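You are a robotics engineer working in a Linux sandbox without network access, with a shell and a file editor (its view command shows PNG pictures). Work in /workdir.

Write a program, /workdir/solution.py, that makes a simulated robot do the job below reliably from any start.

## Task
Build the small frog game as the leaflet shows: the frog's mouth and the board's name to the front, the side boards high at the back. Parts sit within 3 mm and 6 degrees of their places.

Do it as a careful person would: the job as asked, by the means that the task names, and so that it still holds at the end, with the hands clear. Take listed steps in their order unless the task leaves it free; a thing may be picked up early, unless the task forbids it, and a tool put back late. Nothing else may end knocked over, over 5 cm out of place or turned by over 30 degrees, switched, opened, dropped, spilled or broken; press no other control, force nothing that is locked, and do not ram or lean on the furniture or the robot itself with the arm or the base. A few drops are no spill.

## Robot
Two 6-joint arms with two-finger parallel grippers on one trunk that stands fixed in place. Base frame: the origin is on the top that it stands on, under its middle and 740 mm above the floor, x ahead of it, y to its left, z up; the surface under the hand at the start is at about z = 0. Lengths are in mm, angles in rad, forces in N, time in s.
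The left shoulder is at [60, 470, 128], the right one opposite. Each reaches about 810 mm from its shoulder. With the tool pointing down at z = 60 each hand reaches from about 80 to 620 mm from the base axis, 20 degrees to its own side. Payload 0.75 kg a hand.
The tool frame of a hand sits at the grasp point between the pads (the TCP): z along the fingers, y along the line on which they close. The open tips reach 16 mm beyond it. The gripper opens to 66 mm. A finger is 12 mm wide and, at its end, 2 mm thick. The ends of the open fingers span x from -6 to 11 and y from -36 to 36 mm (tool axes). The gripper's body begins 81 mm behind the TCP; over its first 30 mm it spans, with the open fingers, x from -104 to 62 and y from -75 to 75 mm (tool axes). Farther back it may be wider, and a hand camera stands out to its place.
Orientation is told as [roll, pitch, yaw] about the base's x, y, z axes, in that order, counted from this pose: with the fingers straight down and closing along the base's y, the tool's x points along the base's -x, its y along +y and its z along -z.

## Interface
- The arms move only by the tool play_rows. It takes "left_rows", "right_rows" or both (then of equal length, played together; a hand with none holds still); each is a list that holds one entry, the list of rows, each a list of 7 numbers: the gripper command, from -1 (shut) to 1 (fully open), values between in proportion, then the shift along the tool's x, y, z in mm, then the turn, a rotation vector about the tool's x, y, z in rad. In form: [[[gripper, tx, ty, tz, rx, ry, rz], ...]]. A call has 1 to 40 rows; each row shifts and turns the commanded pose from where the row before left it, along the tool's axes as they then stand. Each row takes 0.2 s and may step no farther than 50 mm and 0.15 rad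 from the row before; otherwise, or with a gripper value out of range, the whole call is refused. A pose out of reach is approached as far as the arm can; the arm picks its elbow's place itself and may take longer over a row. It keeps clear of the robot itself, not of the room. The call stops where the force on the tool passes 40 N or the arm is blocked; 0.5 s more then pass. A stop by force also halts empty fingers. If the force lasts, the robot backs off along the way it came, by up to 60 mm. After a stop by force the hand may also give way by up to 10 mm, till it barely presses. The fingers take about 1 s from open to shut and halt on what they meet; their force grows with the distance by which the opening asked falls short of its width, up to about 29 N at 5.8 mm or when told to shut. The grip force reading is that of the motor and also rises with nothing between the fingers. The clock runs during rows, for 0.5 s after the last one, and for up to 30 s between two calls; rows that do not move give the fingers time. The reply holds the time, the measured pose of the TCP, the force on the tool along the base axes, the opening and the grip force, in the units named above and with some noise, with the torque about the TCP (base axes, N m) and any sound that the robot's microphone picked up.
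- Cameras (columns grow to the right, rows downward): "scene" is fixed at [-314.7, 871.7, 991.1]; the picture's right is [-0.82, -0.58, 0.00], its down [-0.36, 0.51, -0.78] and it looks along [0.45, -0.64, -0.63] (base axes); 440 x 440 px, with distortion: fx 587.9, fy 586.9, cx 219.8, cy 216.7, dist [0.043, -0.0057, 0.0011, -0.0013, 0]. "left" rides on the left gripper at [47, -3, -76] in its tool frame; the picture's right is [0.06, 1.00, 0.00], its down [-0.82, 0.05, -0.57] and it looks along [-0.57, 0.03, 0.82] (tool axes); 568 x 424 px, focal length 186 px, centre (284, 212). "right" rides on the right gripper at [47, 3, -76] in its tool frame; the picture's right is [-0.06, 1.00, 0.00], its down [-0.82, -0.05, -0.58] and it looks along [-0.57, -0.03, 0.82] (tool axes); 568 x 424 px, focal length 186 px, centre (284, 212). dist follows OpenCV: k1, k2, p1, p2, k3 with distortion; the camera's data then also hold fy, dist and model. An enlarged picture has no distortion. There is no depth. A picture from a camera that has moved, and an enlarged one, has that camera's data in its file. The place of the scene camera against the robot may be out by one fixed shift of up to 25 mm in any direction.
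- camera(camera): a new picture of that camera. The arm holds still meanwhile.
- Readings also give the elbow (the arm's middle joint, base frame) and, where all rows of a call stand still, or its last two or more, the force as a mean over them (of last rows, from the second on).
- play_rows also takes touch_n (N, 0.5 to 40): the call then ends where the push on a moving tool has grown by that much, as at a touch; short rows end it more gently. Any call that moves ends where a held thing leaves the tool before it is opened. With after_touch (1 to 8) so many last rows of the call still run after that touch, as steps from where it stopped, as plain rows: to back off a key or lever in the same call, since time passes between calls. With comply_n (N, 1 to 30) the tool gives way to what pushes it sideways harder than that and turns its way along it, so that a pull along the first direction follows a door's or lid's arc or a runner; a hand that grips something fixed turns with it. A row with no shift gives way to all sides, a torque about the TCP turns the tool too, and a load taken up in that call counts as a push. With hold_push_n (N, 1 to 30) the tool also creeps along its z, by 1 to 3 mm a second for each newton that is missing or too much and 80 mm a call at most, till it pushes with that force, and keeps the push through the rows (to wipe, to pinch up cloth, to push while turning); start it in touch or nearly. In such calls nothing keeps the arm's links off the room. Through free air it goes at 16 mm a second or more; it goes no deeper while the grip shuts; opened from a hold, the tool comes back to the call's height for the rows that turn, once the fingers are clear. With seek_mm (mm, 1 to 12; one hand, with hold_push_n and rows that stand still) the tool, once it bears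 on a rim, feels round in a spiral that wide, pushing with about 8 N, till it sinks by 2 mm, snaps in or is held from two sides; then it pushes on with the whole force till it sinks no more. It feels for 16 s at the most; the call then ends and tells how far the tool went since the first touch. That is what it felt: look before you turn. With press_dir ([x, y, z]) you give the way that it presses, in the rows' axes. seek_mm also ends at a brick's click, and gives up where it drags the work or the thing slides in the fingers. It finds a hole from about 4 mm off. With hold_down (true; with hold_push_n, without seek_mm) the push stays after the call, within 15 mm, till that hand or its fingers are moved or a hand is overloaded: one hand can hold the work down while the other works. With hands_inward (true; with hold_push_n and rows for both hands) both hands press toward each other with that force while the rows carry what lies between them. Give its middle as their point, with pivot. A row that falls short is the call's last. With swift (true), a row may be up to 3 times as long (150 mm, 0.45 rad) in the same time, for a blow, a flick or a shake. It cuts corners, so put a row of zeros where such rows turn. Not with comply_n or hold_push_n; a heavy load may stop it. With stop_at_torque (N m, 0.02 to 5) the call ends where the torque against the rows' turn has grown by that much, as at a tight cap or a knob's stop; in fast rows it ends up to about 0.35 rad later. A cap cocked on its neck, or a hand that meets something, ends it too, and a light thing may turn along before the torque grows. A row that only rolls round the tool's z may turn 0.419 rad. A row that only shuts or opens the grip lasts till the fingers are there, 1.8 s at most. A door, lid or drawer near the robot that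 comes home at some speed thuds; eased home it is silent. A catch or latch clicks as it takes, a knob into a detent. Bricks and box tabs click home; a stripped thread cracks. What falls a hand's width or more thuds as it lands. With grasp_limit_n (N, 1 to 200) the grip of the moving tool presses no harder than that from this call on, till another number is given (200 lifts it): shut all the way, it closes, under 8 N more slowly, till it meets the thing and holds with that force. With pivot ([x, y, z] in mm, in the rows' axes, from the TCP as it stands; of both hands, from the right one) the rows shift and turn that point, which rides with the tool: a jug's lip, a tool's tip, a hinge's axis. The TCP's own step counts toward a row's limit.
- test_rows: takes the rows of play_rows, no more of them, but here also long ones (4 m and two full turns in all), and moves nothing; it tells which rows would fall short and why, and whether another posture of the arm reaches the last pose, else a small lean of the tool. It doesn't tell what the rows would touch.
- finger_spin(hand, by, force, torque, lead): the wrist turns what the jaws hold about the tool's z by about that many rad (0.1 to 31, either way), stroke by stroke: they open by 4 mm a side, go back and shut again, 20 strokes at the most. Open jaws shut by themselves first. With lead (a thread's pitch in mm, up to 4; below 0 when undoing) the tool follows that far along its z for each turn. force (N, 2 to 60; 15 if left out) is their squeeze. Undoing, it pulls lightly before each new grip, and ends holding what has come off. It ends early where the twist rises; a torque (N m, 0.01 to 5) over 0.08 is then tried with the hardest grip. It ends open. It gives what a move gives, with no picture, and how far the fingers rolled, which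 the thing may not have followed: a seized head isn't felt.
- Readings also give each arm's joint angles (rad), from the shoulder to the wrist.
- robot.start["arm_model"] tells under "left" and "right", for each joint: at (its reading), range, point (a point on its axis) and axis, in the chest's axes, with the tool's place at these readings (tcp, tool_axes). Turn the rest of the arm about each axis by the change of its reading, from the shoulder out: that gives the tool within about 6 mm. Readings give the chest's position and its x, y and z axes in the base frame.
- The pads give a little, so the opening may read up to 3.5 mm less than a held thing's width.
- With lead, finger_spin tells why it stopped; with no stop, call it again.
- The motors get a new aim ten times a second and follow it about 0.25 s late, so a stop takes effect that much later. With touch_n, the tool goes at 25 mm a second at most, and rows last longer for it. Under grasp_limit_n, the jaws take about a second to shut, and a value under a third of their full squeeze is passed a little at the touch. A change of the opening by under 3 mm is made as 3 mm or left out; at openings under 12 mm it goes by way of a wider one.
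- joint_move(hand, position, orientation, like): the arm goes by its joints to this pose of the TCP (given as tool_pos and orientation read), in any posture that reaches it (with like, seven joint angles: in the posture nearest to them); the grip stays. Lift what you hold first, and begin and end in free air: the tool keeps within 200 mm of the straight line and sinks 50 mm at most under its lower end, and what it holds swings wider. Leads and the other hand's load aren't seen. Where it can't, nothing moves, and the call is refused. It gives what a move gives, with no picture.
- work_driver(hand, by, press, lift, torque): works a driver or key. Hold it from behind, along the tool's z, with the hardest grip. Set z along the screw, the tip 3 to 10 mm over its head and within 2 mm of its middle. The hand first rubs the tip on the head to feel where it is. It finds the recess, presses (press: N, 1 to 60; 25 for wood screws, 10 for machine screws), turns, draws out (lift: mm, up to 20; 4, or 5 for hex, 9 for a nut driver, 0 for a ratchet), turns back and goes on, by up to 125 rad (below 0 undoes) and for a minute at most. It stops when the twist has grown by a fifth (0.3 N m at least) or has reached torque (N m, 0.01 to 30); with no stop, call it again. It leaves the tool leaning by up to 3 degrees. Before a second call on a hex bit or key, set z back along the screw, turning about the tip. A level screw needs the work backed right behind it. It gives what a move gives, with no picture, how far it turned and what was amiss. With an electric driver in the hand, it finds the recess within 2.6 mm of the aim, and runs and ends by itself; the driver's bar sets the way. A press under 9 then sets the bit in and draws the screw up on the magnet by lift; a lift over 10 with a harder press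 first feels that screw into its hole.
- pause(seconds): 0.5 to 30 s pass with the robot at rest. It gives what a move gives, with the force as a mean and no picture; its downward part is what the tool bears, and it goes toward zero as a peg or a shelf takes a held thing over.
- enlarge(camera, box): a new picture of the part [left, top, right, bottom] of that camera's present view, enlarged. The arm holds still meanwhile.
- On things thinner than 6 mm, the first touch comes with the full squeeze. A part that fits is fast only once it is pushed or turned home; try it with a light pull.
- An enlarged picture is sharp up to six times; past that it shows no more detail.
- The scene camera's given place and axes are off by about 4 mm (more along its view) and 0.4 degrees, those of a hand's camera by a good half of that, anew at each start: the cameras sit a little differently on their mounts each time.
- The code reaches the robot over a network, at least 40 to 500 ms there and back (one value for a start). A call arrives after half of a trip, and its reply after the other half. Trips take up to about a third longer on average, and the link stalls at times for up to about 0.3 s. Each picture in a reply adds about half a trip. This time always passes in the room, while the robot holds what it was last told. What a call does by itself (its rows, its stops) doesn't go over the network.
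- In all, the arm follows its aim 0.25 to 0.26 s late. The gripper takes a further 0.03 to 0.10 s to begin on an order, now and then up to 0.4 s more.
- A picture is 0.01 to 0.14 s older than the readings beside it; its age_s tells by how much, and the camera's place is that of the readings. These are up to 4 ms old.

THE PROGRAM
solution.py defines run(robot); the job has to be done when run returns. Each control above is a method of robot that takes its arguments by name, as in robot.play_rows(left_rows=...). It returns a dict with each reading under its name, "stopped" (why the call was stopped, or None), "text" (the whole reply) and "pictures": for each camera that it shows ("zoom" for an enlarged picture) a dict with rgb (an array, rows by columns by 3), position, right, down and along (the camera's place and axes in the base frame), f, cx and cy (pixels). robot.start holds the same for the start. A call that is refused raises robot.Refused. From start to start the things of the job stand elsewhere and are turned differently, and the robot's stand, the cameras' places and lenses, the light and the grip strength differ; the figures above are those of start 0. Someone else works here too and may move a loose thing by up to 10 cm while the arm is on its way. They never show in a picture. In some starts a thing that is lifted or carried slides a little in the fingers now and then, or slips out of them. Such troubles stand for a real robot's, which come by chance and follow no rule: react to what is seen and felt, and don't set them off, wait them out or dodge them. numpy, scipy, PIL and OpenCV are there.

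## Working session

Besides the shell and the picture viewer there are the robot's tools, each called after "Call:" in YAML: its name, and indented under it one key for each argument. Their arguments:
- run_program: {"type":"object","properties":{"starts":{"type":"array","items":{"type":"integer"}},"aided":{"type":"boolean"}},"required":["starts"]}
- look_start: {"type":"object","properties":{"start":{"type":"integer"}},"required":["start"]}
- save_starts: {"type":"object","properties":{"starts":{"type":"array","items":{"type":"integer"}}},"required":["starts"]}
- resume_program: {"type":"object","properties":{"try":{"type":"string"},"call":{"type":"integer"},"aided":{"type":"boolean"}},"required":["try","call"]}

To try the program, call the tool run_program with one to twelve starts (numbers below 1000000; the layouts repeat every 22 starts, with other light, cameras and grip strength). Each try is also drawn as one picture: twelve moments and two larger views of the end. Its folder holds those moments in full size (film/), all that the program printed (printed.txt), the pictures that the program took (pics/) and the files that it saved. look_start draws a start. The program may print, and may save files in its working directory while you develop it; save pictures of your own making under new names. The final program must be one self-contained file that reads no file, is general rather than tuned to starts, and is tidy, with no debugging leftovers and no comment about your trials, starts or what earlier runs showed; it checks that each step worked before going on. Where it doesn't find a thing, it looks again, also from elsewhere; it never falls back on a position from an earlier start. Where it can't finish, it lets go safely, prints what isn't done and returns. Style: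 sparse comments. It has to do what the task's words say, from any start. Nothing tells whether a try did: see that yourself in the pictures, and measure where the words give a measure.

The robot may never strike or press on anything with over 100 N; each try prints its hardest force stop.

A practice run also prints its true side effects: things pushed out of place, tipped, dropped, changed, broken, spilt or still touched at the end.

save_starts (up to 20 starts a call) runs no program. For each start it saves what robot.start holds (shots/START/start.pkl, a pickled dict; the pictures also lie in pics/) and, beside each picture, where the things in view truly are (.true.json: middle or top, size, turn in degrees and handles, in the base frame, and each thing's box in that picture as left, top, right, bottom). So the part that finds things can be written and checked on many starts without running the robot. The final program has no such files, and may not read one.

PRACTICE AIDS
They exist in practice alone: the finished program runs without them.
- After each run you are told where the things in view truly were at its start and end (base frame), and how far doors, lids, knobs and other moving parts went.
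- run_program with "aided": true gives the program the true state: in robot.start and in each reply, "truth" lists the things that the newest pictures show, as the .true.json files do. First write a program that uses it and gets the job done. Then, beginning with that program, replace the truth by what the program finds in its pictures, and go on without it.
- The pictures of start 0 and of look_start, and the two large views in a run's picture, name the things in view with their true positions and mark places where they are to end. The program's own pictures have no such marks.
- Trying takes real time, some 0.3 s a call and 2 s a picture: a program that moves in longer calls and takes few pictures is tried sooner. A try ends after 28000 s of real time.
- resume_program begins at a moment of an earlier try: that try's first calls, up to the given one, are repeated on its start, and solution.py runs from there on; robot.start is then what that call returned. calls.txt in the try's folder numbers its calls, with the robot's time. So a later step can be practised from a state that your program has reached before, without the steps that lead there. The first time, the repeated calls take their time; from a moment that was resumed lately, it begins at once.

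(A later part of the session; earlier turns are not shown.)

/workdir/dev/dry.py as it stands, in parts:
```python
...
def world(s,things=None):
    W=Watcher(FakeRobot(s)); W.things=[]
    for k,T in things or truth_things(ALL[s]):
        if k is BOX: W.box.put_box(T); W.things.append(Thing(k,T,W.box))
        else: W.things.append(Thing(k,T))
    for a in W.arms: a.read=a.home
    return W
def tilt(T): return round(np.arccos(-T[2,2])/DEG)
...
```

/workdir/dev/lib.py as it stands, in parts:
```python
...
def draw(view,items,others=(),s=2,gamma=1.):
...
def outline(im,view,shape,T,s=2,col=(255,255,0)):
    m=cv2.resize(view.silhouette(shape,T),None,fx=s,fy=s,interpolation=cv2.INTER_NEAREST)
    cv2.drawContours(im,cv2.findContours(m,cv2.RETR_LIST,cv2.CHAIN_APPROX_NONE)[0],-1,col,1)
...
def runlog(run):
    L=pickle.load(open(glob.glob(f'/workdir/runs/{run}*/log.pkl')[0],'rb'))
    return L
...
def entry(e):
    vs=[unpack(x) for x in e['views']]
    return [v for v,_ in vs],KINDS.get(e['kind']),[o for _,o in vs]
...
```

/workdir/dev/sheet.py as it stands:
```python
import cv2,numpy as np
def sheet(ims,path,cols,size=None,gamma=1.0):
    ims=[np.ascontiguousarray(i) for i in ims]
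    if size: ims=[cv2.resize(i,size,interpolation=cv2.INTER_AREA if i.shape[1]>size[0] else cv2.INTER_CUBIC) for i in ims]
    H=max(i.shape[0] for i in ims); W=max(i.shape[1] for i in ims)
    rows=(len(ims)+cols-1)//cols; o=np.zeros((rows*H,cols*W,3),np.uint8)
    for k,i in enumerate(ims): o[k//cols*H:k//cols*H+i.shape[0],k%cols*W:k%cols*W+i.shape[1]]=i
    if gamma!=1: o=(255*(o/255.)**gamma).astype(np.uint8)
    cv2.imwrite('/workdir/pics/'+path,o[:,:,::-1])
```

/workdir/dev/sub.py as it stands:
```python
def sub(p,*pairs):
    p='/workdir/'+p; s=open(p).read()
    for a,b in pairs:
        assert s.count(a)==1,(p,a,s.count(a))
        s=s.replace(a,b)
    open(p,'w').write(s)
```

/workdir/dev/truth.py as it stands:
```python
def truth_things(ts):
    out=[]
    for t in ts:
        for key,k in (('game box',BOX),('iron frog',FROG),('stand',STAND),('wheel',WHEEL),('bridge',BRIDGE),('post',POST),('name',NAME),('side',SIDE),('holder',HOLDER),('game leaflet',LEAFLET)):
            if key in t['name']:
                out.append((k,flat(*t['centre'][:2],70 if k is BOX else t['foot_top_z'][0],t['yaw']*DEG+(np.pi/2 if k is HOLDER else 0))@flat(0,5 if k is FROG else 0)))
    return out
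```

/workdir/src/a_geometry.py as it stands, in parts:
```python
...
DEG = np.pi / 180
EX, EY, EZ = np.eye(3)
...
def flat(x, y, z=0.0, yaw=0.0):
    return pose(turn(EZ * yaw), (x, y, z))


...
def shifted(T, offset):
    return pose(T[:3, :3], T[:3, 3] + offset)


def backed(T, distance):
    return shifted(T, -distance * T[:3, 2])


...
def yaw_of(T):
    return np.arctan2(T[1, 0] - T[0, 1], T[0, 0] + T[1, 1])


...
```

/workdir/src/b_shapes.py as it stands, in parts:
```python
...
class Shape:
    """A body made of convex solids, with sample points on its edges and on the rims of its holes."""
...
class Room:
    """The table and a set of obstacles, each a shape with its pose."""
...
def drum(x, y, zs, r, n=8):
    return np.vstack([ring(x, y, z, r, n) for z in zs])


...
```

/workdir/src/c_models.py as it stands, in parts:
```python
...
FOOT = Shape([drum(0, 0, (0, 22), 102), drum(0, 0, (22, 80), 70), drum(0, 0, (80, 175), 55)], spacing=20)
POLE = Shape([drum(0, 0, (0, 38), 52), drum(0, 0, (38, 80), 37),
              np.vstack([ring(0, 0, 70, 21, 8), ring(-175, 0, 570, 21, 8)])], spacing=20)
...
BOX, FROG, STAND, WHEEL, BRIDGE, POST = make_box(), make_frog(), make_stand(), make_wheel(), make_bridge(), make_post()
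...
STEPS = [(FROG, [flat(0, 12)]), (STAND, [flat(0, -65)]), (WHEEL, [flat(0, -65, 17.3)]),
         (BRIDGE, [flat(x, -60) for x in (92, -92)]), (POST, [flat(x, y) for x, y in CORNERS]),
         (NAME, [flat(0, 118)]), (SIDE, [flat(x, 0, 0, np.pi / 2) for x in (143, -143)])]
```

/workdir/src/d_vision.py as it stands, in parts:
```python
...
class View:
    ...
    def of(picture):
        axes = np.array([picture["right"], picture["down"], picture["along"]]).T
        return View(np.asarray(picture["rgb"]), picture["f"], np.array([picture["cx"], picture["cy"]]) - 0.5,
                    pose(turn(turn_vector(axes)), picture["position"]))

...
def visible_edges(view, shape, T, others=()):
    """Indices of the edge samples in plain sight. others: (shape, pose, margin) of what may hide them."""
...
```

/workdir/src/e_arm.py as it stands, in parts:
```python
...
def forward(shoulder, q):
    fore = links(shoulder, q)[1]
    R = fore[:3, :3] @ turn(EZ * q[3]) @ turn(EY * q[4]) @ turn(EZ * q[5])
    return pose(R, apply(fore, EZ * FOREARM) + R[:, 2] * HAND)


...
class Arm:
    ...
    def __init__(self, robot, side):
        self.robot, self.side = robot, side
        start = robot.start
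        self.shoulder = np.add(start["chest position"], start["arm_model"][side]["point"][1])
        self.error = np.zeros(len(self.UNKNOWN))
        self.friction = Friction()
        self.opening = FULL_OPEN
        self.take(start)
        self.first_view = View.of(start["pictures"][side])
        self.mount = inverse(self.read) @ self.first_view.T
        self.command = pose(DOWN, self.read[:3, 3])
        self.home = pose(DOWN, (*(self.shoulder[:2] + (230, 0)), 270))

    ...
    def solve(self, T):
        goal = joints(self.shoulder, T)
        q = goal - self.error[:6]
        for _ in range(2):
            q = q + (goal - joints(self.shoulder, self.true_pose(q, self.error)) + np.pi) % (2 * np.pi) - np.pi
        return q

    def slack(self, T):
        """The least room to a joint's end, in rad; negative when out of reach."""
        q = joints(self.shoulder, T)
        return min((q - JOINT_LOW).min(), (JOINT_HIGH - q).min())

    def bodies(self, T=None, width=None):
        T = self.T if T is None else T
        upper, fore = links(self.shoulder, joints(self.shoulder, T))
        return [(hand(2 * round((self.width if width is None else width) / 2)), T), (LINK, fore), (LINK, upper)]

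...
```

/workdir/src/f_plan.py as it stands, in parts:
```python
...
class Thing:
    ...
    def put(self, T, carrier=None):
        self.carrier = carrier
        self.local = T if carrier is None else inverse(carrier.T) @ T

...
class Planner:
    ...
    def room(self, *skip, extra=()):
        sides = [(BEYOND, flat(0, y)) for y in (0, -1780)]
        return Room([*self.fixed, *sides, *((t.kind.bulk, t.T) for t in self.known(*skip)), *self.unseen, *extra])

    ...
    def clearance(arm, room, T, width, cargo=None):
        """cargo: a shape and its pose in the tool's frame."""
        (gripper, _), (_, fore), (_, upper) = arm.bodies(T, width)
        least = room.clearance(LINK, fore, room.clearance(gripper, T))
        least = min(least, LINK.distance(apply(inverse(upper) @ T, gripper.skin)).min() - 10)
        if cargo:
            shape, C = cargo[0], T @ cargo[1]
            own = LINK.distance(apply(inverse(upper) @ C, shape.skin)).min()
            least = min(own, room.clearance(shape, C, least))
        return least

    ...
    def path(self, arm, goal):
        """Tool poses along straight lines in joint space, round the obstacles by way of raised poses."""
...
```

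View /workdir/pics/a.png

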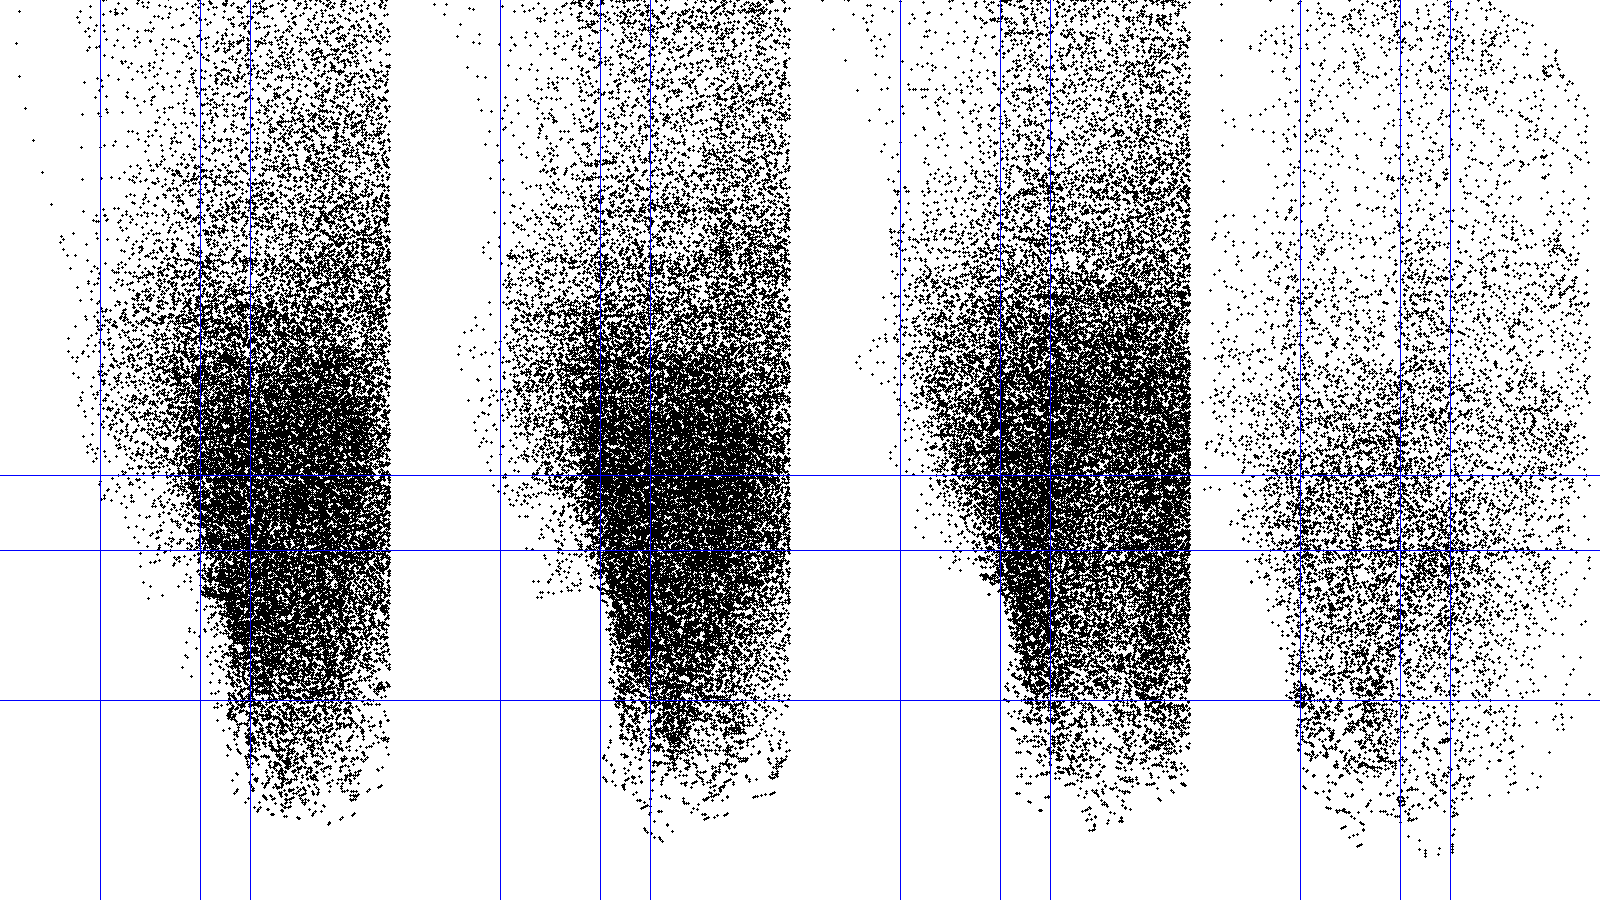

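```bash
cd /workdir; cat dev/dry.py dev/sub.py; for s in 1 2 3; do grep -E "PLAN|TROUBLE|STOP" runs/024_start$s/log.txt | head -30 | cut -c1-170; echo; done
```

```text
import sys; sys.path.insert(0,'/workdir/dev')
from lib import *
def world(s,things=None):
    W=Watcher(FakeRobot(s)); W.things=[]
    for k,T in things or truth_things(ALL[s]):
        if k is BOX: W.box.put_box(T); W.things.append(Thing(k,T,W.box))
        else: W.things.append(Thing(k,T))
    for a in W.arms: a.read=a.home
    return W
def tilt(T): return round(np.arccos(-T[2,2])/DEG)
def dry(W):
    out=[]
    def go(a,T):
        try: p=W.path(a,T); n=len(p)
        except Trouble as e: out.append('NOPATH'); n=0
        a.read=T; return n
    for kind,seats in STEPS:
        seats=list(seats)
        while seats:
            try: r,t=W.next_move(kind,seats)
            except Trouble: out.append(f'NOROUTE {kind.name}'); break
            a=r.arm; o=W.partner(a)
            if o.read is not o.home: go(o,o.home)
            T=t.T@r.grasp.T; a.opening=a.width=r.grasp.opening; go(a,backed(T,APPROACH)); a.read=T; t.put(t.T,a); a.opening=0; a.width=r.grasp.width; a.read=shifted(T,30*EZ)
            txt=f'{kind.name[:2]}{a.side[0].upper()}{tilt(T)}'
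            if r.taker:
                go(a,r.goal@r.grasp.T); b=r.taker.arm; b.opening=b.width=30; B=r.goal@r.taker.grasp.T; go(b,backed(B,APPROACH)); b.read=B; t.put(t.T,b); b.opening=0;b.width=6; a.opening=a.width=30; a.read=backed(a.read,APPROACH); go(a,a.home)
                txt+=f'[{r.grasp.T[0,3]:.0f}]>H{tilt(B)}[{r.taker.grasp.T[0,3]:.0f}]({r.cost:.0f})'; a=b; r=W.onward(t,seats,[Route(0,b,r.taker.grasp)],False)
            T=r.goal@r.grasp.T; go(a,shifted(T,((kind.depth if r.seat is not None else 0)+HOVER)*EZ))
            if kind in BOARDS:
                n=t.T[:3,1]; o=W.partner(a); W.travel=go
                try: W.face(o,t); txt+=f' w{np.arccos(abs(o.read[:3,:3]@AIM@n))/DEG:.0f}/{np.arccos(abs(o.read[:3,1]@t.T[:3,0]))/DEG:.0f}'
                except Trouble: txt+=' NOVIEW'
            a.read=T; t.put(r.goal,W.box); a.opening=a.width=r.grasp.width+12; a.read=backed(T,APPROACH)
            if r.seat is not None: t.seat=r.seat; seats=[s for s in seats if s is not r.seat]
            out.append(txt+('~' if r.seat is None else '')+f'({r.cost:.0f})')
    return out
if __name__=='__main__':
    for s in map(int,sys.argv[1:]):
        t0=time.time(); print(s,' '.join(dry(world(s))),f'{time.time()-t0:.0f}s',flush=True)
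def sub(p,*pairs):
    p='/workdir/'+p; s=open(p).read()
    for a,b in pairs:
        assert s.count(a)==1,(p,a,s.count(a))
        s=s.replace(a,b)
    open(p,'w').write(s)
[85] PLAN frog right from [ 187.6 -270.4   -1.4] to [338.2  10.6  70. ] tilt 15 cost 3.9  t 275
[113] TROUBLE the frog won't go in t 346
[116] PLAN frog right from [336.   11.2  97.7] to [338.3  11.2  70. ] tilt 14 cost 7.3  t 349
[131] PLAN mill stand right from [ 374.2 -245.3   -1.4] to [260.9   8.9  70. ] tilt 0 cost 1.4  t 362
[158] PLAN paddle wheel right from [ 437.7 -423.1   -0.5] to [260.2   8.8  87.3] tilt 0 cost 2.2  t 410
[185] PLAN bridge left from [ 140.3 -110.7   -1.2] to [262.4 101.1  70. ] tilt 15 cost 2.9  t 455
[209] PLAN bridge right from [ 187.4 -423.3   -1.3] to [267.1 -82.9  70. ] tilt 15 cost 7.8  t 494
[213] TROUBLE that grasp is too near the robot t 500
[217] PLAN bridge right from [ 185.6 -422.6   -0.7] to [267.1 -82.9  70. ] tilt 15 cost 9.0  t 505
[220] TROUBLE that grasp is too near the robot t 512
[224] PLAN bridge right from [ 185.5 -422.6   -0.3] to [267.1 -82.9  70. ] tilt 28 cost 13.6  t 516
[227] TROUBLE that grasp is too near the robot t 518
[231] PLAN bridge right from [ 185.3 -422.4   -0.2] to [267.1 -82.9  70. ] tilt 16 cost 14.0  t 522
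[234] TROUBLE that grasp is too near the robot t 529
[238] PLAN bridge right from [ 185.6 -422.7   -0.4] to [267.1 -82.9  70. ] tilt 16 cost 15.0  t 534
[241] TROUBLE that grasp is too near the robot t 540
[245] PLAN bridge right from [ 185.6 -422.6   -0.3] to [267.1 -82.9  70. ] tilt 29 cost 19.7  t 545
[248] TROUBLE that grasp is too near the robot t 548
[252] PLAN bridge right from [ 185.1 -422.4   -0.6] to [267.1 -82.9  70. ] tilt 16 cost 20.0  t 553
[255] TROUBLE that grasp is too near the robot t 561
[259] PLAN bridge right from [ 185.7 -422.5   -0.6] to [267.1 -82.9  70. ] tilt 16 cost 21.0  t 565
[262] TROUBLE that grasp is too near the robot t 573
[266] PLAN bridge right from [ 185.3 -422.5   -0.2] to [267.1 -82.9  70. ] tilt 29 cost 25.8  t 578
[269] TROUBLE that grasp is too near the robot t 580
[273] PLAN bridge right from [ 185.2 -422.1   -0.5] to [267.1 -82.9  70. ] tilt 16 cost 25.9  t 584
[276] TROUBLE that grasp is too near the robot t 593
[280] PLAN bridge right from [ 185.7 -422.4   -0.8] to [267.1 -82.9  70. ] tilt 1 cost 8.2  t 597
[283] TROUBLE that grasp is too near the robot t 599
[288] PLAN bridge right from [ 185.5 -422.2    0. ] to [267.1 -82.9  70. ] tilt 15 cost 27.0  t 605
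[291] TROUBLE that grasp is too near the robot t 614

[46] PLAN frog right from [ 298.9 -178.7   -0.3] to [361.7  48.5  70. ] tilt 28 cost 6.1  t 146
[76] PLAN mill stand right from [ 338.  -425.    -0.5] to [283.9  48.8  70. ] tilt 15 cost 2.9  t 196
[84] STOP stopped in row 11 (right hand): the held thing left the tool; the commanded pose is now the measured one [290.7, 479.2, 274.2] [304.5, -423.3, 115.4] 66.1 0.0
[84] TROUBLE stopped in row 11 (right hand): the held thing left the tool; the commanded pose is now the measured one t 210
[163] TROUBLE not found: mill stand t 360
[231] PLAN mill stand right from [ 337.9 -418.6   -1.1] to [283.9  48.8  70. ] tilt 15 cost 2.9  t 507
[257] TROUBLE the mill stand won't go in t 575
[260] PLAN mill stand right from [283.2  47.7  92.2] to [283.9  48.8  70. ] tilt 15 cost 6.6  t 578
[278] PLAN paddle wheel right from [ 174.8 -362.    -0.1] to [284.   48.8  87.3] tilt 15 cost 8.1  t 597
[281] TROUBLE that grasp is too near the robot t 607
[285] PLAN paddle wheel right from [ 175.4 -363.7   -0.3] to [284.   48.8  87.3] tilt 14 cost 8.9  t 611
[288] TROUBLE that grasp is too near the robot t 617
[292] PLAN paddle wheel right from [ 175.2 -363.1   -0.3] to [284.   48.8  87.3] tilt 15 cost 9.6  t 621
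[295] TROUBLE that grasp is too near the robot t 624
[300] PLAN paddle wheel right from [ 174.4 -362.1   -0.7] to [284.   48.8  87.3] tilt 14 cost 10.6  t 630
[303] TROUBLE that grasp is too near the robot t 637
[308] PLAN paddle wheel right from [ 175.  -362.8   -0.4] to [284.   48.8  87.3] tilt 28 cost 13.3  t 643
[311] TROUBLE that grasp is too near the robot t 646
[315] PLAN paddle wheel right from [ 175.4 -363.6   -0.4] to [284.   48.8  87.3] tilt 15 cost 14.1  t 650
[318] TROUBLE that grasp is too near the robot t 652
[322] PLAN paddle wheel right from [ 175.1 -363.7   -0.8] to [284.   48.8  87.3] tilt 14 cost 15.0  t 655
[325] TROUBLE that grasp is too near the robot t 662
[329] PLAN paddle wheel right from [ 175.2 -362.9   -1. ] to [284.   48.8  87.3] tilt 16 cost 15.9  t 666
[332] TROUBLE that grasp is too near the robot t 668
[336] PLAN paddle wheel right from [ 174.6 -362.8   -1. ] to [284.   48.8  87.3] tilt 15 cost 16.7  t 672
[339] TROUBLE that grasp is too near the robot t 688
[343] PLAN paddle wheel right from [ 174.5 -363.7   -0.6] to [284.   48.8  87.3] tilt 28 cost 19.2  t 692
[346] TROUBLE that grasp is too near the robot t 703
[349] STOP stopped in row 4 (right hand): the force on the tool passed its limit at 48 N (the readings are from after the stop); the commanded pose is now the measured on
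[349] PLAN paddle wheel right from [ 175.8 -363.9    0.1] to [284.   48.8  87.3] tilt 15 cost 20.0  t 706

[69] PLAN frog right from [  58.4 -116.1    0.1] to [282.1  46.5  70. ] tilt 15 cost 4.8  t 194
[95] PLAN mill stand right from [  -4.7 -280.9    0.7] to [205.2  39.9  70. ] tilt 0 cost 1.2  t 242
[122] PLAN paddle wheel right from [ 241.  -451.1   -1.1] to [204.6  40.4  87.3] tilt 15 cost 4.3  t 282
[149] PLAN bridge right from [ 207.8 -222.9   -1.1] to [201.5 131.9  70. ] tilt 28 cost 5.6  t 324
[176] PLAN bridge right from [ 167.3 -381.1   -0.5] to [217.7 -50.6  70. ] tilt 0 cost 6.7  t 377
[179] TROUBLE that grasp is too near the robot t 383
[184] PLAN bridge right from [ 168.5 -382.     0.7] to [217.7 -50.6  70. ] tilt 0 cost 7.0  t 389
[187] TROUBLE that grasp is too near the robot t 396
[191] PLAN bridge right from [ 169.8 -380.9    0.8] to [217.7 -50.6  70. ] tilt 15 cost 7.1  t 400
[194] TROUBLE that grasp is too near the robot t 408
[198] PLAN bridge right from [ 169.6 -381.     0.9] to [217.7 -50.6  70. ] tilt 15 cost 7.2  t 412
[201] TROUBLE that grasp is too near the robot t 419
[205] PLAN bridge right from [ 169.5 -381.1    0.9] to [217.7 -50.6  70. ] tilt 0 cost 12.1  t 423
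[208] TROUBLE that grasp is too near the robot t 430
[212] PLAN bridge right from [ 169.  -381.6    0.9] to [217.7 -50.6  70. ] tilt 1 cost 12.7  t 434
[215] TROUBLE that grasp is too near the robot t 441
[219] PLAN bridge right from [ 169.3 -381.4   -0.1] to [217.7 -50.6  70. ] tilt 15 cost 13.4  t 445
[222] TROUBLE that grasp is too near the robot t 453
[226] PLAN bridge right from [ 169.2 -381.3    0.8] to [217.7 -50.6  70. ] tilt 15 cost 13.2  t 457
[229] TROUBLE that grasp is too near the robot t 464
[233] PLAN bridge right from [ 169.3 -381.2    0.8] to [217.7 -50.6  70. ] tilt 28 cost 13.4  t 468
[236] TROUBLE that grasp is too near the robot t 469
[240] PLAN bridge right from [ 169.7 -380.6    0.4] to [217.7 -50.6  70. ] tilt 1 cost 18.0  t 473
[243] TROUBLE that grasp is too near the robot t 482
[247] PLAN bridge right from [ 169.1 -380.7    1. ] to [217.7 -50.6  70. ] tilt 1 cost 18.5  t 486
[250] TROUBLE that grasp is too near the robot t 494
[254] PLAN bridge right from [ 169.3 -381.     0.3] to [217.7 -50.6  70. ] tilt 16 cost 19.3  t 498
[257] TROUBLE that grasp is too near the robot t 508
[261] PLAN bridge right from [ 169.3 -381.     0.8] to [217.7 -50.6  70. ] tilt 15 cost 19.2  t 512
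[264] TROUBLE that grasp is too near the robot t 520
```

```bash
cd /workdir && python - <<'E'
import sys; sys.path.insert(0,'dev')
from sub import sub
sub('src/c_models.py',("POLE = Shape(","KEEP_OUT = Shape([drum(0, 0, (0, 84), 114, 24)], spacing=12)\nPOLE = Shape("))
sub('src/e_arm.py',("        self.error = np.zeros(len(self.UNKNOWN))\n","        self.keep_out = Room([(KEEP_OUT, flat(*self.shoulder[:2]))])\n        self.error = np.zeros(len(self.UNKNOWN))\n"),
("    def bodies(self","    def leeway(self, T, gripper):\n        \"\"\"The hand's distance from the zone round its foot that the robot, going by its readings, keeps it out of.\"\"\"\n        if self.keep_out.clearance(gripper, T, 40, table=False) == 40:\n            return 40\n        return self.keep_out.clearance(gripper, forward(self.shoulder, self.solve(T)), 40, table=False)\n\n    def bodies(self"))
sub('src/f_plan.py',("gripper.skin)).min() - 10)","gripper.skin)).min() - 10, arm.leeway(T, gripper))"))
E
(python dev/dry.py 0 1 2 3 4 5 6 7 8 9 > /tmp/d1.txt &  python dev/dry.py 10 11 12 13 14 15 16 17 18 19 > /tmp/d2.txt; wait); cat /tmp/d1.txt /tmp/d2.txt | sed -E 's/ w[0-9]+\/[0-9]+//g'
```

```text
0 frR15(6) miR0(2) paR15(3) brR28(5) brR15(5) poR0~(10) poL0(0) poR15~(11) poL0(0) poR15(1) poR0(0) naL15(1) siL28[69]>H15[-20](17)(1) siL0(1) 55s
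1 frR15(3) miR0(1) paR0(2) brL15(3) NOROUTE bridge poR0~(10) poL0(0) poR40(7) poR15(1) poR0(0) naL28(8) siL28[69]>H15[-20](17)(1) siL0(1) 40s
2 frR28(6) miR15(3) paR28(14) brL0(1) brR0(0) poR0~(10) poL0(0) poR0~(10) poL0(0) poR15(1) poR15(1) naL28(11) siL15[69]>H28[-20](17)(2) siL0(1) 65s
3 frR15(4) miR0(1) paR0(4) brR28(6) brR40(23) poR0~(10) poL0(0) poR40(7) poR0(0) poR0(0) naL15(4) siL28[69]>H15[-20](16)(1) siL0(1) 55s
4 frR15(3) miR15(5) paR40(17) brR0~(11) brL0(0) brR28(8) poR0~(10) poL0(0) poR28(6) poR15(1) poR0(0) naL28[-57]>H28[32](18)(1) siL15(4) siL0(2) 101s
5 frR0(1) miR0(2) paR40(11) brR15(2) brR0(1) poL15(6) poR28(6) poR0(0) poR15(1) naL28(6) siL28[69]>H15[-20](16)(1) siL0(1) 32s
6 frR0(1) miR0(1) paR0(2) brR15(1) brR0(0) poR0~(10) poL0(0) poR15(1) poR15(3) poR0(0) naL0(1) siL0(3) siL0(4) 38s
7 frR0~(12) frL15(2) miR0(1) paR15(3) brR28(5) brR0(0) poR0~(11) poL0(1) poR40(6) poR15(1) poR0(0) naL28(7) siL28[69]>H15[-20](17)(1) siL0(1) 41s
8 frR28(4) miR0(2) paR15(4) brR28(5) brR15(5) poL28(8) poR40(7) poR15(1) poR0(0) naL28(15) siL15[69]>H28[-20](17)(2) siL0(2) 22s
9 frR15(2) miR0(1) paR0(1) brR15(3) brR0(0) poR0~(11) poL15(1) poR40(7) poR0(0) poR15(1) naL15[-53]>H40[57](20)(1) siL15[69]>H28[-20](17)(2) siL0(1) 35s
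10 frR15(4) miR0(1) paR15(4) brR28(5) brR0(2) poR0~(10) poL0(0) poR40(12) poR15(1) poR0(0) naL15(7) siL15[69]>H28[-20](17)(2) siL0(1) 54s
11 frR0~(13) frL15(2) miR0(2) paR15(4) brR28(4) brR0(0) poR0~(11) poL0(0) poR40(7) poR15(1) poR15(2) naL28(9) siL15[69]>H28[-20](17)(2) siL0(1) 45s
12 frR15(2) miR0(1) paR15(3) brR28(4) brR0(1) poR0~(10) poL0(0) poR40(7) poR15(1) poR15(4) naL28(6) siL28[69]>H15[-20](16)(1) siL0(1) 48s
13 frR15(3) miR0(1) paR15(3) brL0(4) brR0(3) poR0~(11) poL15(1) poR40(8) poR15(1) poR15(2) naL40(9) siL15[69]>H28[-20](17)(2) siL0(1) 47s
14 frR28(6) miR28(7) paR28(5) brR0~(10) brL0(0) brR15(1) poL28(5) poR0~(10) poL0(0) poR15(1) poR0(0) naL0(2) siL15[94]>H15[-20](19)(2) siL0(1) 61s
15 frR0(2) miR0(1) paR0(1) brR15(5) brR15(4) poR0~(11) poL15(1) poR28(6) poR0(0) poR15(28) naL40(10) siL15[69]>H28[-20](17)(2) siL0(2) 43s
16 frR15(4) miR0(3) paR15(3) brR28(4) brR0(2) poL15(3) poL40(10) poR15(1) poR28(5) naL0(0) siL15(2) siL0(3) 24s
17 frR15(5) miR28(5) NOROUTE paddle wheel brR0~(10) brL0(0) brR15(3) poR15~(11) poL0(0) poR28(4) poR28(2) poR0(1) naL15[-57]>H15[57](19)(0) siL28(6) siL0(2) 55s
18 frR15(2) miR0(3) paR0(2) brR15(3) brR0(1) poR0~(11) poL0(0) poR28(5) poR15(1) poR15(2) naL28(5) siL15[69]>H28[-20](17)(2) siL0(1) 46s
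19 frR15(2) miR0(1) paR0(1) brR15(1) brR0(3) poL28(10) poR28(8) poR15(1) poR0(1) naL0(0) siL0(1) siL15[94]>H28[-41](30)(7) 19s
```

```bash
cd /workdir && cat > /tmp/w1.py <<'E'
import sys; sys.path.insert(0,'/workdir/dev')
from dry import *
for s in (4,17,14,16,6,19,2):
    W=world(s); B=W.box.T
    print(s,'box',B[:3,3],round(yaw_of(B)/DEG))
    for t in W.things:
        if t.kind is FROG: t.put(B@STEPS[0][1][0],W.box)
        if t.kind is STAND: t.put(B@STEPS[1][1][0],W.box)
    wheel=next(t for t in W.things if t.kind is WHEEL); room=W.room(wheel); G=B@STEPS[2][1][0]
    for arm in W.arms:
        o=[]
        for g in WHEEL.grasps:
            T=G@g.T; poses=[T,shifted(T,55*EZ),backed(T,70)]
            o.append((min(arm.slack(P) for P in poses),[round(arm.slack(P),2) for P in poses],round(min(W.clearance(arm,room,P,42) for P in poses),1),tilt(T),g.cost.round(1)))
        o.sort(reverse=True); print('  ',arm.side,round(np.linalg.norm((G[:3,3]-arm.shoulder)[:2])),[ (np.array(x[1]),*map(float,x[2:])) for x in o[:3]])
E
python /tmp/w1.py; grep -E "PLAN|TROUBLE|STOP" runs/024_start4/log.txt | head -12 | cut -c1-170
```

```text
4 box [278.  29.  70.] -176
   left 432 [(array([0.92, 0.92, 0.87]), 5.3, 28.0, -3.1), (array([0.92, 0.91, 0.86]), 4.9, 28.0, -3.1), (array([0.91, 0.93, 0.86]), 5.5, 40.0, -2.2)]
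   right 603 [(array([0.33, 0.26, 0.36]), 5.5, 40.0, -2.2), (array([0.33, 0.23, 0.34]), 4.3, 40.0, -2.2), (array([0.34, 0.21, 0.32]), 10.0, 40.0, 1.8)]
17 box [327.  29.  70.] -172
   left 457 [(array([0.86, 0.9 , 0.86]), 5.3, 28.0, -3.1), (array([0.86, 0.9 , 0.85]), 4.9, 28.0, -3.1), (array([0.85, 0.92, 0.86]), 4.3, 40.0, -2.2)]
   right 620 [(array([0.34, 0.27, 0.43]), 5.5, 40.0, -2.2), (array([0.33, 0.24, 0.42]), 4.3, 40.0, -2.2), (array([0.34, 0.22, 0.4 ]), 10.0, 40.0, 1.8)]
14 box [318.  60.  70.] 87
   left 525 [(array([0.77, 0.79, 0.86]), 10.6, 28.0, 0.9), (array([0.76, 0.8 , 0.88]), 10.6, 28.0, 0.9), (array([0.76, 0.81, 0.87]), 5.3, 28.0, -3.1)]
   right 618 [(array([0.57, 0.61, 0.71]), 10.0, 40.0, 1.8), (array([0.56, 0.6 , 0.72]), 10.0, 40.0, 1.8), (array([0.56, 0.61, 0.69]), 5.5, 40.0, -2.2)]
16 box [306.  82.  70.] -5
   left 512 [(array([0.74, 0.8 , 0.84]), 10.0, 40.0, 1.8), (array([0.74, 0.8 , 0.84]), 10.0, 40.0, 1.8), (array([0.73, 0.78, 0.82]), 10.6, 28.0, 0.9)]
   right 543 [(array([0.56, 0.6 , 0.61]), 10.0, 40.0, 1.8), (array([0.56, 0.6 , 0.61]), 10.0, 40.0, 1.8), (array([0.56, 0.58, 0.6 ]), 10.6, 28.0, 0.9)]
6 box [265.  -6.  70.] 17
   left 583 [(array([ 0.11, -0.22, -0.22]), 5.5, 40.0, -2.2), (array([ 0.11, -0.22, -0.22]), 4.3, 40.0, -2.2), (array([ 0.07, -0.22, -0.22]), 10.0, 40.0, 1.8)]
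   right 460 [(array([0.87, 0.92, 0.89]), 4.5, 15.0, -3.8), (array([0.88, 0.89, 0.86]), 10.6, 15.0, 0.2), (array([0.76, 0.91, 0.94]), 10.6, 28.0, 0.9)]
19 box [226.  53.  70.] 3
   left 511 [(array([0.64, 0.67, 0.66]), 4.9, 28.0, -3.1), (array([0.64, 0.68, 0.66]), 5.3, 28.0, -3.1), (array([0.65, 0.68, 0.63]), 10.6, 28.0, 0.9)]
   right 488 [(array([0.76, 0.8 , 0.76]), 10.6, 28.0, 0.9), (array([0.76, 0.8 , 0.75]), 10.6, 28.0, 0.9), (array([0.75, 0.81, 0.78]), 10.0, 40.0, 1.8)]
2 box [347.  50.  70.] -91
   left 474 [(array([0.87, 0.91, 0.91]), 10.6, 15.0, 0.2), (array([0.85, 0.9 , 0.94]), 4.5, 15.0, -3.8), (array([0.63, 0.79, 0.81]), 10.6, 28.0, 0.9)]
   right 566 [(array([0.68, 0.72, 0.83]), 10.6, 28.0, 0.9), (array([0.67, 0.71, 0.82]), 4.9, 28.0, -3.1), (array([0.54, 0.51, 0.6 ]), 4.5, 15.0, -3.8)]
[80] PLAN frog right from [ 238.  -254.3    0.5] to [277.7  11.9  70. ] tilt 15 cost 2.9  t 213
[103] PLAN mill stand right from [ 371.1 -307.5   -0.8] to [273.6  88.4  70. ] tilt 15 cost 5.1  t 257
[130] PLAN paddle wheel right from [ 520.8 -464.8   -0.4] to [273.9  88.6  87.3] tilt 40 cost 9.1  t 305
[141] TROUBLE the paddle wheel has shifted in the hand t 329
[144] TROUBLE no way to bring the paddle wheel to its seat t 333
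[147] TROUBLE no way to bring the paddle wheel to its seat t 339
[150] TROUBLE no way to bring the paddle wheel to its seat t 344
[153] TROUBLE no way to bring the paddle wheel to its seat t 349
[156] TROUBLE no way to bring the paddle wheel to its seat t 354
[159] TROUBLE no way to bring the paddle wheel to its seat t 359
[162] TROUBLE no way to bring the paddle wheel to its seat t 364
[165] TROUBLE no way to bring the paddle wheel to its seat t 369
```

```bash
cd /workdir && grep -nE "PLAN|TROUBLE|STOP|SCAN" runs/024_start0/log.txt | cut -c1-150 | head -60; awk '/PLAN name board/{f=1} f' runs/024_start0/log.txt | head -60 | cut -c1-200
```

```text
26:[23] SCAN [250.6  74.5  70. ] ['frog', 'mill stand', 'paddle wheel', 'bridge', 'bridge', 'post', 'post', 'post', 'post', 'name board', 'side board'
142:[98] TROUBLE not found: mill stand t 298
145:[102] PLAN frog right from [ 311.4 -182.2   -0.3] to [262.5  76.1  70. ] tilt 15 cost 6.2  t 301
169:[133] SCAN [249.7  74.5  70. ] ['mill stand']
229:[185] PLAN mill stand right from [ 475.2 -370.3   -2. ] to [185.3  66.   70. ] tilt 0 cost 2.2  t 484
250:[211] PLAN paddle wheel right from [ 481.5 -230.3   -0.1] to [184.4  66.2  87.3] tilt 15 cost 2.9  t 529
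270:[237] PLAN bridge right from [ 174.4 -218.1   -2. ] to [177.6 158.3  70. ] tilt 28 cost 5.2  t 565
291:[264] PLAN bridge right from [ 172.7 -362.    -2.2] to [201.9 -23.8  70. ] tilt 15 cost 4.3  t 613
311:[289] PLAN post right from [ 354.1 -326.5    0. ] to [147.   -7.8  70. ] tilt 0 cost 10.0 stop t 652
326:[310] PLAN post left from [147.   -7.9  70. ] to [347.5 232.1  70. ] tilt 0 cost 0.0  t 697
337:[323] TROUBLE the post has shifted in the hand t 732
339:[326] PLAN post left from [347.5 237.5 115.1] to [347.8 232.3  70. ] tilt 0 cost 0.2  t 736
353:[341] PLAN post right from [  55.6 -309.3    0.6] to [235.8   4.1  70. ] tilt 15 cost 11.3 stop t 749
369:[361] PLAN post left from [236.    3.8  70. ] to [113.6 201.5  70. ] tilt 0 cost 0.1  t 786
390:[386] PLAN post right from [ 301.3 -352.    -1.5] to [384.8 -51.2  70. ] tilt 14 cost 0.6  t 832
411:[412] PLAN post right from [ 397.1 -274.4   -0.3] to [150.7 -82.1  70. ] tilt 0 cost 0.0  t 874
434:[437] TROUBLE the post won't go in t 942
436:[440] PLAN post right from [139.4 -82.1  98. ] to [145.  -83.3  70. ] tilt 2 cost 0.0  t 944
458:[463] PLAN name board left from [309.5 400.6   6.1] to [363.8  89.9  70. ] tilt 15 cost 1.4  t 996
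471:[480] TROUBLE the name board isn't seen in the hand t 1039
473:[483] PLAN name board left from [363.2  89.1 166.4] to [364.9  90.3  70. ] tilt 14 cost 6.9  t 1044
481:[490] TROUBLE the name board isn't seen in the hand t 1059
483:[493] PLAN name board left from [365.1  90.  167.5] to [365.   90.4  70. ] tilt 14 cost 12.9  t 1063
491:[500] TROUBLE the name board isn't seen in the hand t 1078
493:[503] PLAN name board left from [364.3  90.3 169.3] to [365.2  90.5  70. ] tilt 15 cost 18.9  t 1083
501:[510] TROUBLE the name board isn't seen in the hand t 1098
503:[513] PLAN name board left from [364.6  90.8 172.4] to [260.  60. 200.] tilt 15 cost 19.7 handover t 1102
509:[518] TROUBLE the board isn't seen in the hand t 1115
511:[521] PLAN name board left from [259.7  63.1 202.5] to [320.  60. 200.] tilt 15 cost 20.4 handover t 1119
517:[526] TROUBLE the board isn't seen in the hand t 1129
519:[529] PLAN name board left from [318.7  58.  202.8] to [200.   0. 200.] tilt 15 cost 21.0 handover t 1132
525:[535] TROUBLE the board isn't seen in the hand t 1160
527:[538] PLAN name board left from [197.1  -1.  199.1] to [200.  60. 200.] tilt 15 cost 21.3 handover t 1164
533:[544] TROUBLE the board isn't seen in the hand t 1191
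535:[547] PLAN name board left from [201.7  63.3 197. ] to [200.   0. 200.] tilt 14 cost 21.6 handover t 1194
541:[552] TROUBLE the board isn't seen in the hand t 1205
543:[555] PLAN name board left from [197.6  -0.6 201.3] to [200.  60. 200.] tilt 15 cost 21.9 handover t 1209
549:[560] TROUBLE the board isn't seen in the hand t 1220
551:[563] PLAN name board left from [200.5  61.8 198.3] to [200.  60. 240.] tilt 14 cost 22.3 handover t 1224
557:[568] TROUBLE the board isn't seen in the hand t 1235
559:[571] PLAN name board left from [199.9  60.2 241.6] to [260.  60. 200.] tilt 15 cost 23.5 handover t 1239
565:[576] TROUBLE the board isn't seen in the hand t 1256
567:[579] PLAN name board left from [260.3  60.  200.8] to [365.3  90.5  70. ] tilt 15 cost 24.9  t 1260
575:[586] TROUBLE the name board isn't seen in the hand t 1275
577:[589] PLAN name board left from [365.4  92.1 167.2] to [260.  60. 200.] tilt 15 cost 25.7 handover t 1279
583:[594] TROUBLE the board isn't seen in the hand t 1292
[463] PLAN name board left from [309.5 400.6   6.1] to [363.8  89.9  70. ] tilt 15 cost 1.4  t 996
[464]  travel right [ 289.8 -470.   270. ] off [-4.2  2.  -1.8] [ 0.1 -0.4 -0.2]
[465]  travel left [290.5 394.3 158.1] off [-1.9 -2.5 -2.4] [-1.1  0.3  0.3]
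[466]   #152 sight_standing name board share 0.94 n 138 moved [10.4 -0.9 -0.1] [ 0.3 -0.  -0.1] | vs truth [ 9.9  2.2 -0. ] [-0.1  0.2  0.6]
[469]   settle 1.4/2.0
[471]   settle 1.2/1.5
[472]  grip left 0 -> 5.2
[475]  travel left [363.4  92.7 253.5] off [0.1 0.  4. ] [ 0.3 -1.2 -1.3]
[476]  travel right [202.4   3.6 250.9] off [-1.6  6.5  0.9] [ 0.1 -0.9 -0.5]
[477]   #153 sight_box box share 0.97 n 119 moved [-0.1  3.9  1.9] [-0.3  0.1 -0.2] | vs truth [-1.5  3.8  1.9] [-0.3  0.1  0.4]
[478]   #154 sight_box box share 0.95 n 228 moved [-0.3  1.1  0.8] [ 0.1  0.4 -0.2] | vs truth [-1.9  1.9  0.8] [0.1 0.4 0.4]
[480]   #155 sight_held name board share 0.00 n 0 moved [0. 0. 0.] [0. 0. 0.] 
[480]   #156 sight_held name board share 0.00 n 0 moved [0. 0. 0.] [0. 0. 0.] 
[480] TROUBLE the name board isn't seen in the hand t 1039
[483]  grip right 50.0 -> 49.9
[483] PLAN name board left from [363.2  89.1 166.4] to [364.9  90.3  70. ] tilt 14 cost 6.9  t 1044
[484]  travel right [ 289.8 -470.   270. ] off [-1.3 -3.5 -2.8] [0.8 0.7 0.4]
[485]  travel left [364.5  93.1 253.5] off [ 0.2 -0.7  3.4] [-0.1 -0.6 -0.2]
[486]  travel right [204.2   3.6 251.6] off [-4.8  1.2 -1.1] [ 0.7 -1.2 -0.2]
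[487]   #157 sight_box box share 0.00 n 0 moved [0. 0. 0.] [0. 0. 0.] 
[488]   #158 sight_box box share 0.96 n 228 moved [-0.6  0.5  0.9] [ 0.1  0.3 -0.1] | vs truth [-2.3  1.6  0.9] [0.1 0.3 0.4]
[490]   #159 sight_held name board share 0.00 n 0 moved [0. 0. 0.] [0. 0. 0.] 
[490]   #160 sight_held name board share 0.00 n 0 moved [0. 0. 0.] [0. 0. 0.] 
[490] TROUBLE the name board isn't seen in the hand t 1059
[493]  grip right 61.9 -> 61.9
[493] PLAN name board left from [365.1  90.  167.5] to [365.   90.4  70. ] tilt 14 cost 12.9  t 1063
[494]  travel right [ 289.8 -470.   270. ] off [-1.  -2.1 -1.7] [1.1 0.6 0.5]
[495]  travel left [364.7  93.2 253.5] off [0.4 0.6 2.1] [-0.3 -0.2 -0.1]
[496]  travel right [202.8   3.3 252.9] off [-4.9  2.1  0.3] [ 0.2 -1.1  0. ]
[497]   #161 sight_box box share 0.00 n 0 moved [0. 0. 0.] [0. 0. 0.] 
[498]   #162 sight_box box share 0.95 n 228 moved [-0.4  0.5  0.5] [ 0.1  0.2 -0.1] | vs truth [-2.3  1.8  0.5] [0.1 0.2 0.4]
[500]   #163 sight_held name board share 0.00 n 0 moved [0. 0. 0.] [0. 0. 0.] 
[500]   #164 sight_held name board share 0.00 n 0 moved [0. 0. 0.] [0. 0. 0.] 
[500] TROUBLE the name board isn't seen in the hand t 1078
[503]  grip right 66.0 -> 65.8
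[503] PLAN name board left from [364.3  90.3 169.3] to [365.2  90.5  70. ] tilt 15 cost 18.9  t 1083
[504]  travel right [ 289.8 -470.   270. ] off [-0.3 -1.4 -2.7] [0.8 0.2 0.3]
[505]  travel left [364.9  93.3 253.5] off [-0.2  1.2 -0.7] [-0.3 -0.1  0.3]
[506]  travel right [202.5   4.4 255.5] off [-2.9  4.8  0.2] [ 0.2 -1.  -0.4]
[507]   #165 sight_box box share 0.00 n 0 moved [0. 0. 0.] [0. 0. 0.] 
[508]   #166 sight_box box share 0.92 n 226 moved [-0.2  0.2  0.7] [ 0.1  0.1 -0. ] | vs truth [-2.2  1.7  0.7] [0.1 0.1 0.4]
[510]   #167 sight_held name board share 0.00 n 0 moved [0. 0. 0.] [0. 0. 0.] 
[510]   #168 sight_held name board share 0.00 n 0 moved [0. 0. 0.] [0. 0. 0.] 
[510] TROUBLE the name board isn't seen in the hand t 1098
[513]  grip right 66.0 -> 65.8
[513] PLAN name board left from [364.6  90.8 172.4] to [260.  60. 200.] tilt 15 cost 19.7 handover t 1102
[514]  travel right [ 289.8 -470.   270. ] off [-3.3 -3.  -2.8] [0.9 0.8 0.3]
[515]  travel left [260.   62.8 283.5] off [-2.2 -0.6 -2.4] [ 0.3  0.1 -0.1]
[516]  travel right [133.  -23.3 342.2] off [ 3.7 -3.3  0.5] [ 0.2  0.8 -0.4]
[518]   #169 sight_held name board share 0.00 n 0 moved [0. 0. 0.] [0. 0. 0.] 
[518]   #170 sight_held name board share 0.00 n 0 moved [0. 0. 0.] [0. 0. 0.] 
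[518] TROUBLE the board isn't seen in the hand t 1115
[521]  grip right 66.0 -> 65.8
[521] PLAN name board left from [259.7  63.1 202.5] to [320.  60. 200.] tilt 15 cost 20.4 handover t 1119
[522]  travel right [ 289.8 -470.   270. ] off [-1.  -1.1 -3.3] [ 0.6 -0.3  0.4]
[523]  travel left [320.   62.8 283.5] off [ 1.4 -1.  -1.8] [ 0.1  0.6 -0.4]
[524]  travel right [193.1 -27.4 342.6] off [ 3.8 -3.6  2.9] [ 0.4  0.7 -0.8]
[526]   #171 sight_held name board share 0.00 n 0 moved [0. 0. 0.] [0. 0. 0.] 
[526]   #172 sight_held name board share 0.00 n 0 moved [0. 0. 0.] [0. 0. 0.] 
[526] TROUBLE the board isn't seen in the hand t 1129
```

```bash
cd /workdir && python - <<'E'
exec(open('dev/lib.py').read())
L=runlog('024_start0')
e=L[155]; vs,k,oths=entry(e)
ims=[]
for i in (152,155,157,169):
    vs,k,oths=entry(L[i])
    for v,o in zip(vs,oths):
        im=draw(v,[],s=1); outline(im,v,k.shape,L[i]['guesses'][0],s=1); ims.append(im)
        print(i,len(visible_edges(v,k.shape,L[i]['guesses'][0],o)),len(visible_edges(v,k.shape,L[i]['guesses'][0])),[j for j,x in enumerate(o) if len(visible_edges(v,k.shape,L[i]['guesses'][0],[x]))<20])
sheet(ims,'a.png',3)
print([(t['name'],t['centre']) for t in L[155]['truth']])
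E
awk '/PLAN post right from \[ 397/{f=1} f' runs/024_start0/log.txt | head -48 | cut -c1-200
```

```text
152 144 176 []
155 0 297 [19]
155 81 148 []
157 0 676 [19]
169 0 294 [19]
169 56 85 []
[('frog game box', [247.0, 73.0, 44.0]), ('grooved corner post', [146.0, -82.0, 105.0]), ('grooved corner post', [380.0, -55.0, 105.0]), ('grooved corner post', [347.0, 229.0, 105.0]), ('grooved corner post', [112.0, 202.0, 105.0]), ('green name board', [359.0, 95.0, 220.0]), ('red side board', [327.0, 353.0, 40.0]), ('red side board', [344.0, 308.0, 40.0]), ('green iron frog', [255.0, 75.0, 100.0]), ('black mill stand', [183.0, 66.0, 92.0]), ('brass paddle wheel', [183.0, 65.0, 103.0]), ('black iron bridge', [176.0, 158.0, 89.0]), ('black iron bridge', [197.0, -24.0, 89.0]), ('frog game leaflet', [591.0, 104.0, 133.0]), ('wooden board holder', [327.0, 353.0, 10.0])]
[412] PLAN post right from [ 397.1 -274.4   -0.3] to [150.7 -82.1  70. ] tilt 0 cost 0.0  t 874
[413]  travel right [ 400.1 -274.3  113.7] off [ 1.1 -1.1 -3.2] [-0.3 -0.7 -0.2]
[414]   #141 sight_standing post share 0.94 n 180 moved [-0.2  3.5 -0. ] [ 0.  -0.1 -0.3] | vs truth [ 5.8  2.8 -0.3] [0.1 0.1 1. ]
[416]   settle 1.0/2.0
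[417]   settle 1.5/1.5
[418]  grip right 0 -> 25.0
[420]  travel right [151.7 -82.  160.8] off [ 2.3 -2.  -1.4] [-0.3 -0.2  0.1]
[421]   #142 sight_box box share 0.73 n 116 moved [ 0.2 -4.6  0.4] [ 0.9  0.1 -0.1] | vs truth [-1.5 -2.3  0.4] [0.9 0.1 0.4]
[422]   #143 sight_held post share 0.86 n 162 moved [0.8 0.9 0.9] [-0.6  0.   0.4] | vs truth [ 6.1 -1.1  0.2] [-0.3 -0.2  0.6]
[423]   settle 0.8/2.0
[424]   #144 sight_box box share 0.85 n 119 moved [-0.1 -3.7 -0.4] [-0.8 -0.4  0. ] | vs truth [-1.2 -3.5 -0.4] [-0.8 -0.4  0.3]
[424]   box sighting REJECTED
[425]   #145 sight_held post share 0.89 n 161 moved [-0.1  0.  -0. ] [ 0.  -0.   0.1] | vs truth [ 6.2 -0.9  0.2] [-0.1  0.1  0.4]
[428]   settle 0.4/1.0
[429]   lower 11 at [-0.8  0.  18. ] [ 0.6 -0.1  0.3] F [-3.3 -2.8 13.6] w 25.0
[430]   circle 11 at [ 1.1  2.7 17.7] [ 0.7 -0.4  0.2] F [-2.  -3.5  9.2] w 25.0
[431]   circle 11 at [ 1.2  2.  17.5] [ 1.2 -0.4 -0.1] F [-1.8 -2.5  7.5] w 25.0
[432]   circle 11 at [ 1.6  0.3 17.5] [ 1.  -0.6  0.2] F [-0.2 -5.4  9.8] w 25.0
[433]   circle 11 at [ 1.6 -0.7 17.2] [ 0.8 -0.4  0.2] F [ 1.1 -4.2  6.8] w 25.0
[434]   circle 11 at [-5.9  0.8 16.7] [0.7 0.2 0.7] F [-2.2 -3.2  6.7] w 25.0
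[435]   circle 11 at [-5.9  0.7 16.7] [0.7 0.2 0.7] F [-3.7 -5.3  9.2] w 25.0
[436]   circle 11 at [-6.   0.6 16.6] [0.8 0.2 1. ] F [-3.  -4.6  8.4] w 25.0
[436]   BLOCKED
[437] TROUBLE the post won't go in t 942
[439]  grip left 50.2 -> 50.2
[440] PLAN post right from [139.4 -82.1  98. ] to [145.  -83.3  70. ] tilt 2 cost 0.0  t 944
[441]  travel right [146.3 -83.  159.5] off [ 0.4 -2.3  1.8] [-0.1  0.5 -0.2]
[442]   #146 sight_box box share 0.70 n 137 moved [-0.8  5.6 -0.4] [0.  0.2 0. ] | vs truth [-1.9  2.3 -0.4] [0.  0.2 0.4]
[443]   #147 sight_held post share 0.90 n 163 moved [1.9 0.  0.5] [ 0.  -3.1 -0.4] | vs truth [ 1.3 -2.3  0.1] [ 0.5 -2.6  1.4]
[444]   settle 0.5/2.0
[445]   #148 sight_box box share 0.83 n 119 moved [5.9 1.4 0.8] [-0.1  0.4  0.1] | vs truth [4.2 0.4 0.8] [-0.1  0.4  0.6]
[445]   box sighting REJECTED
[446]   #149 sight_held post share 0.91 n 162 moved [-0.  -0.1 -0. ] [-0.   0.  -0.1] | vs truth [ 0.1 -2.9 -0.3] [-0.1 -0.4  1.3]
[450]   settle 0.7/1.0
[451]   lower 11 at [ 0.5 -0.2 17.5] [-0.3 -0.6  0.4] F [-0.4 -2.2 11.6] w 25.0
[452]   circle 11 at [ 0.7 -0.5 17.4] [-0.4 -0.6 -0.1] F [0.2 0.  9.1] w 25.0
[453]   circle 11 at [ 0.4 -0.4 17.1] [-0.2 -0.5 -0.1] F [1.4 2.3 4.9] w 25.0
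[454]   circle 11 at [ 0.2  0.2 17.1] [-0.4 -0.6  0. ] F [1.2 3.5 6.1] w 25.0
[455]   circle 11 at [-1.3 -0.7 17.6] [-0.5 -0.5  0.1] F [1.7 2.2 5.2] w 25.0
[456]   circle 11 at [ 0.9  2.  11.8] [-0.1 -0.1  0.1] F [ 1.7  6.7 -0.8] w 25.0
[457]   lower -4 at [1.9 1.9 6.7] [-0.3 -1.1  0.4] F [-2.3 -0.9 17.2] w 25.0
[458]   circle -4 at [3.  1.1 2.2] [-0.3 -1.   0.4] F [ 1.4  8.1 -0.4] w 25.0
[460]  grip right 38 -> 38.0
[462]   #150 sight_box box share 0.92 n 175 moved [-5.6 -0.3 -1. ] [-0.2 -0.1  0. ] | vs truth [-1.5 -0.1 -1. ] [-0.2 -0.1  0.6]
[462]   box sighting REJECTED
[463]   #151 inspect post share 0.96 n 155 moved [ 0.6 -0.3 -0.4] [ 0.1 -0.1 -0. ] | vs truth [-0.7 -2.8 -0.4] [ 0.1 -0.1  0.5]
[463]  inspected post turned -0.0 [([146.0, -82.0, 105.0], -173.0, 0)]
[463] PLAN name board left from [309.5 400.6   6.1] to [363.8  89.9  70. ] tilt 15 cost 1.4  t 996
```

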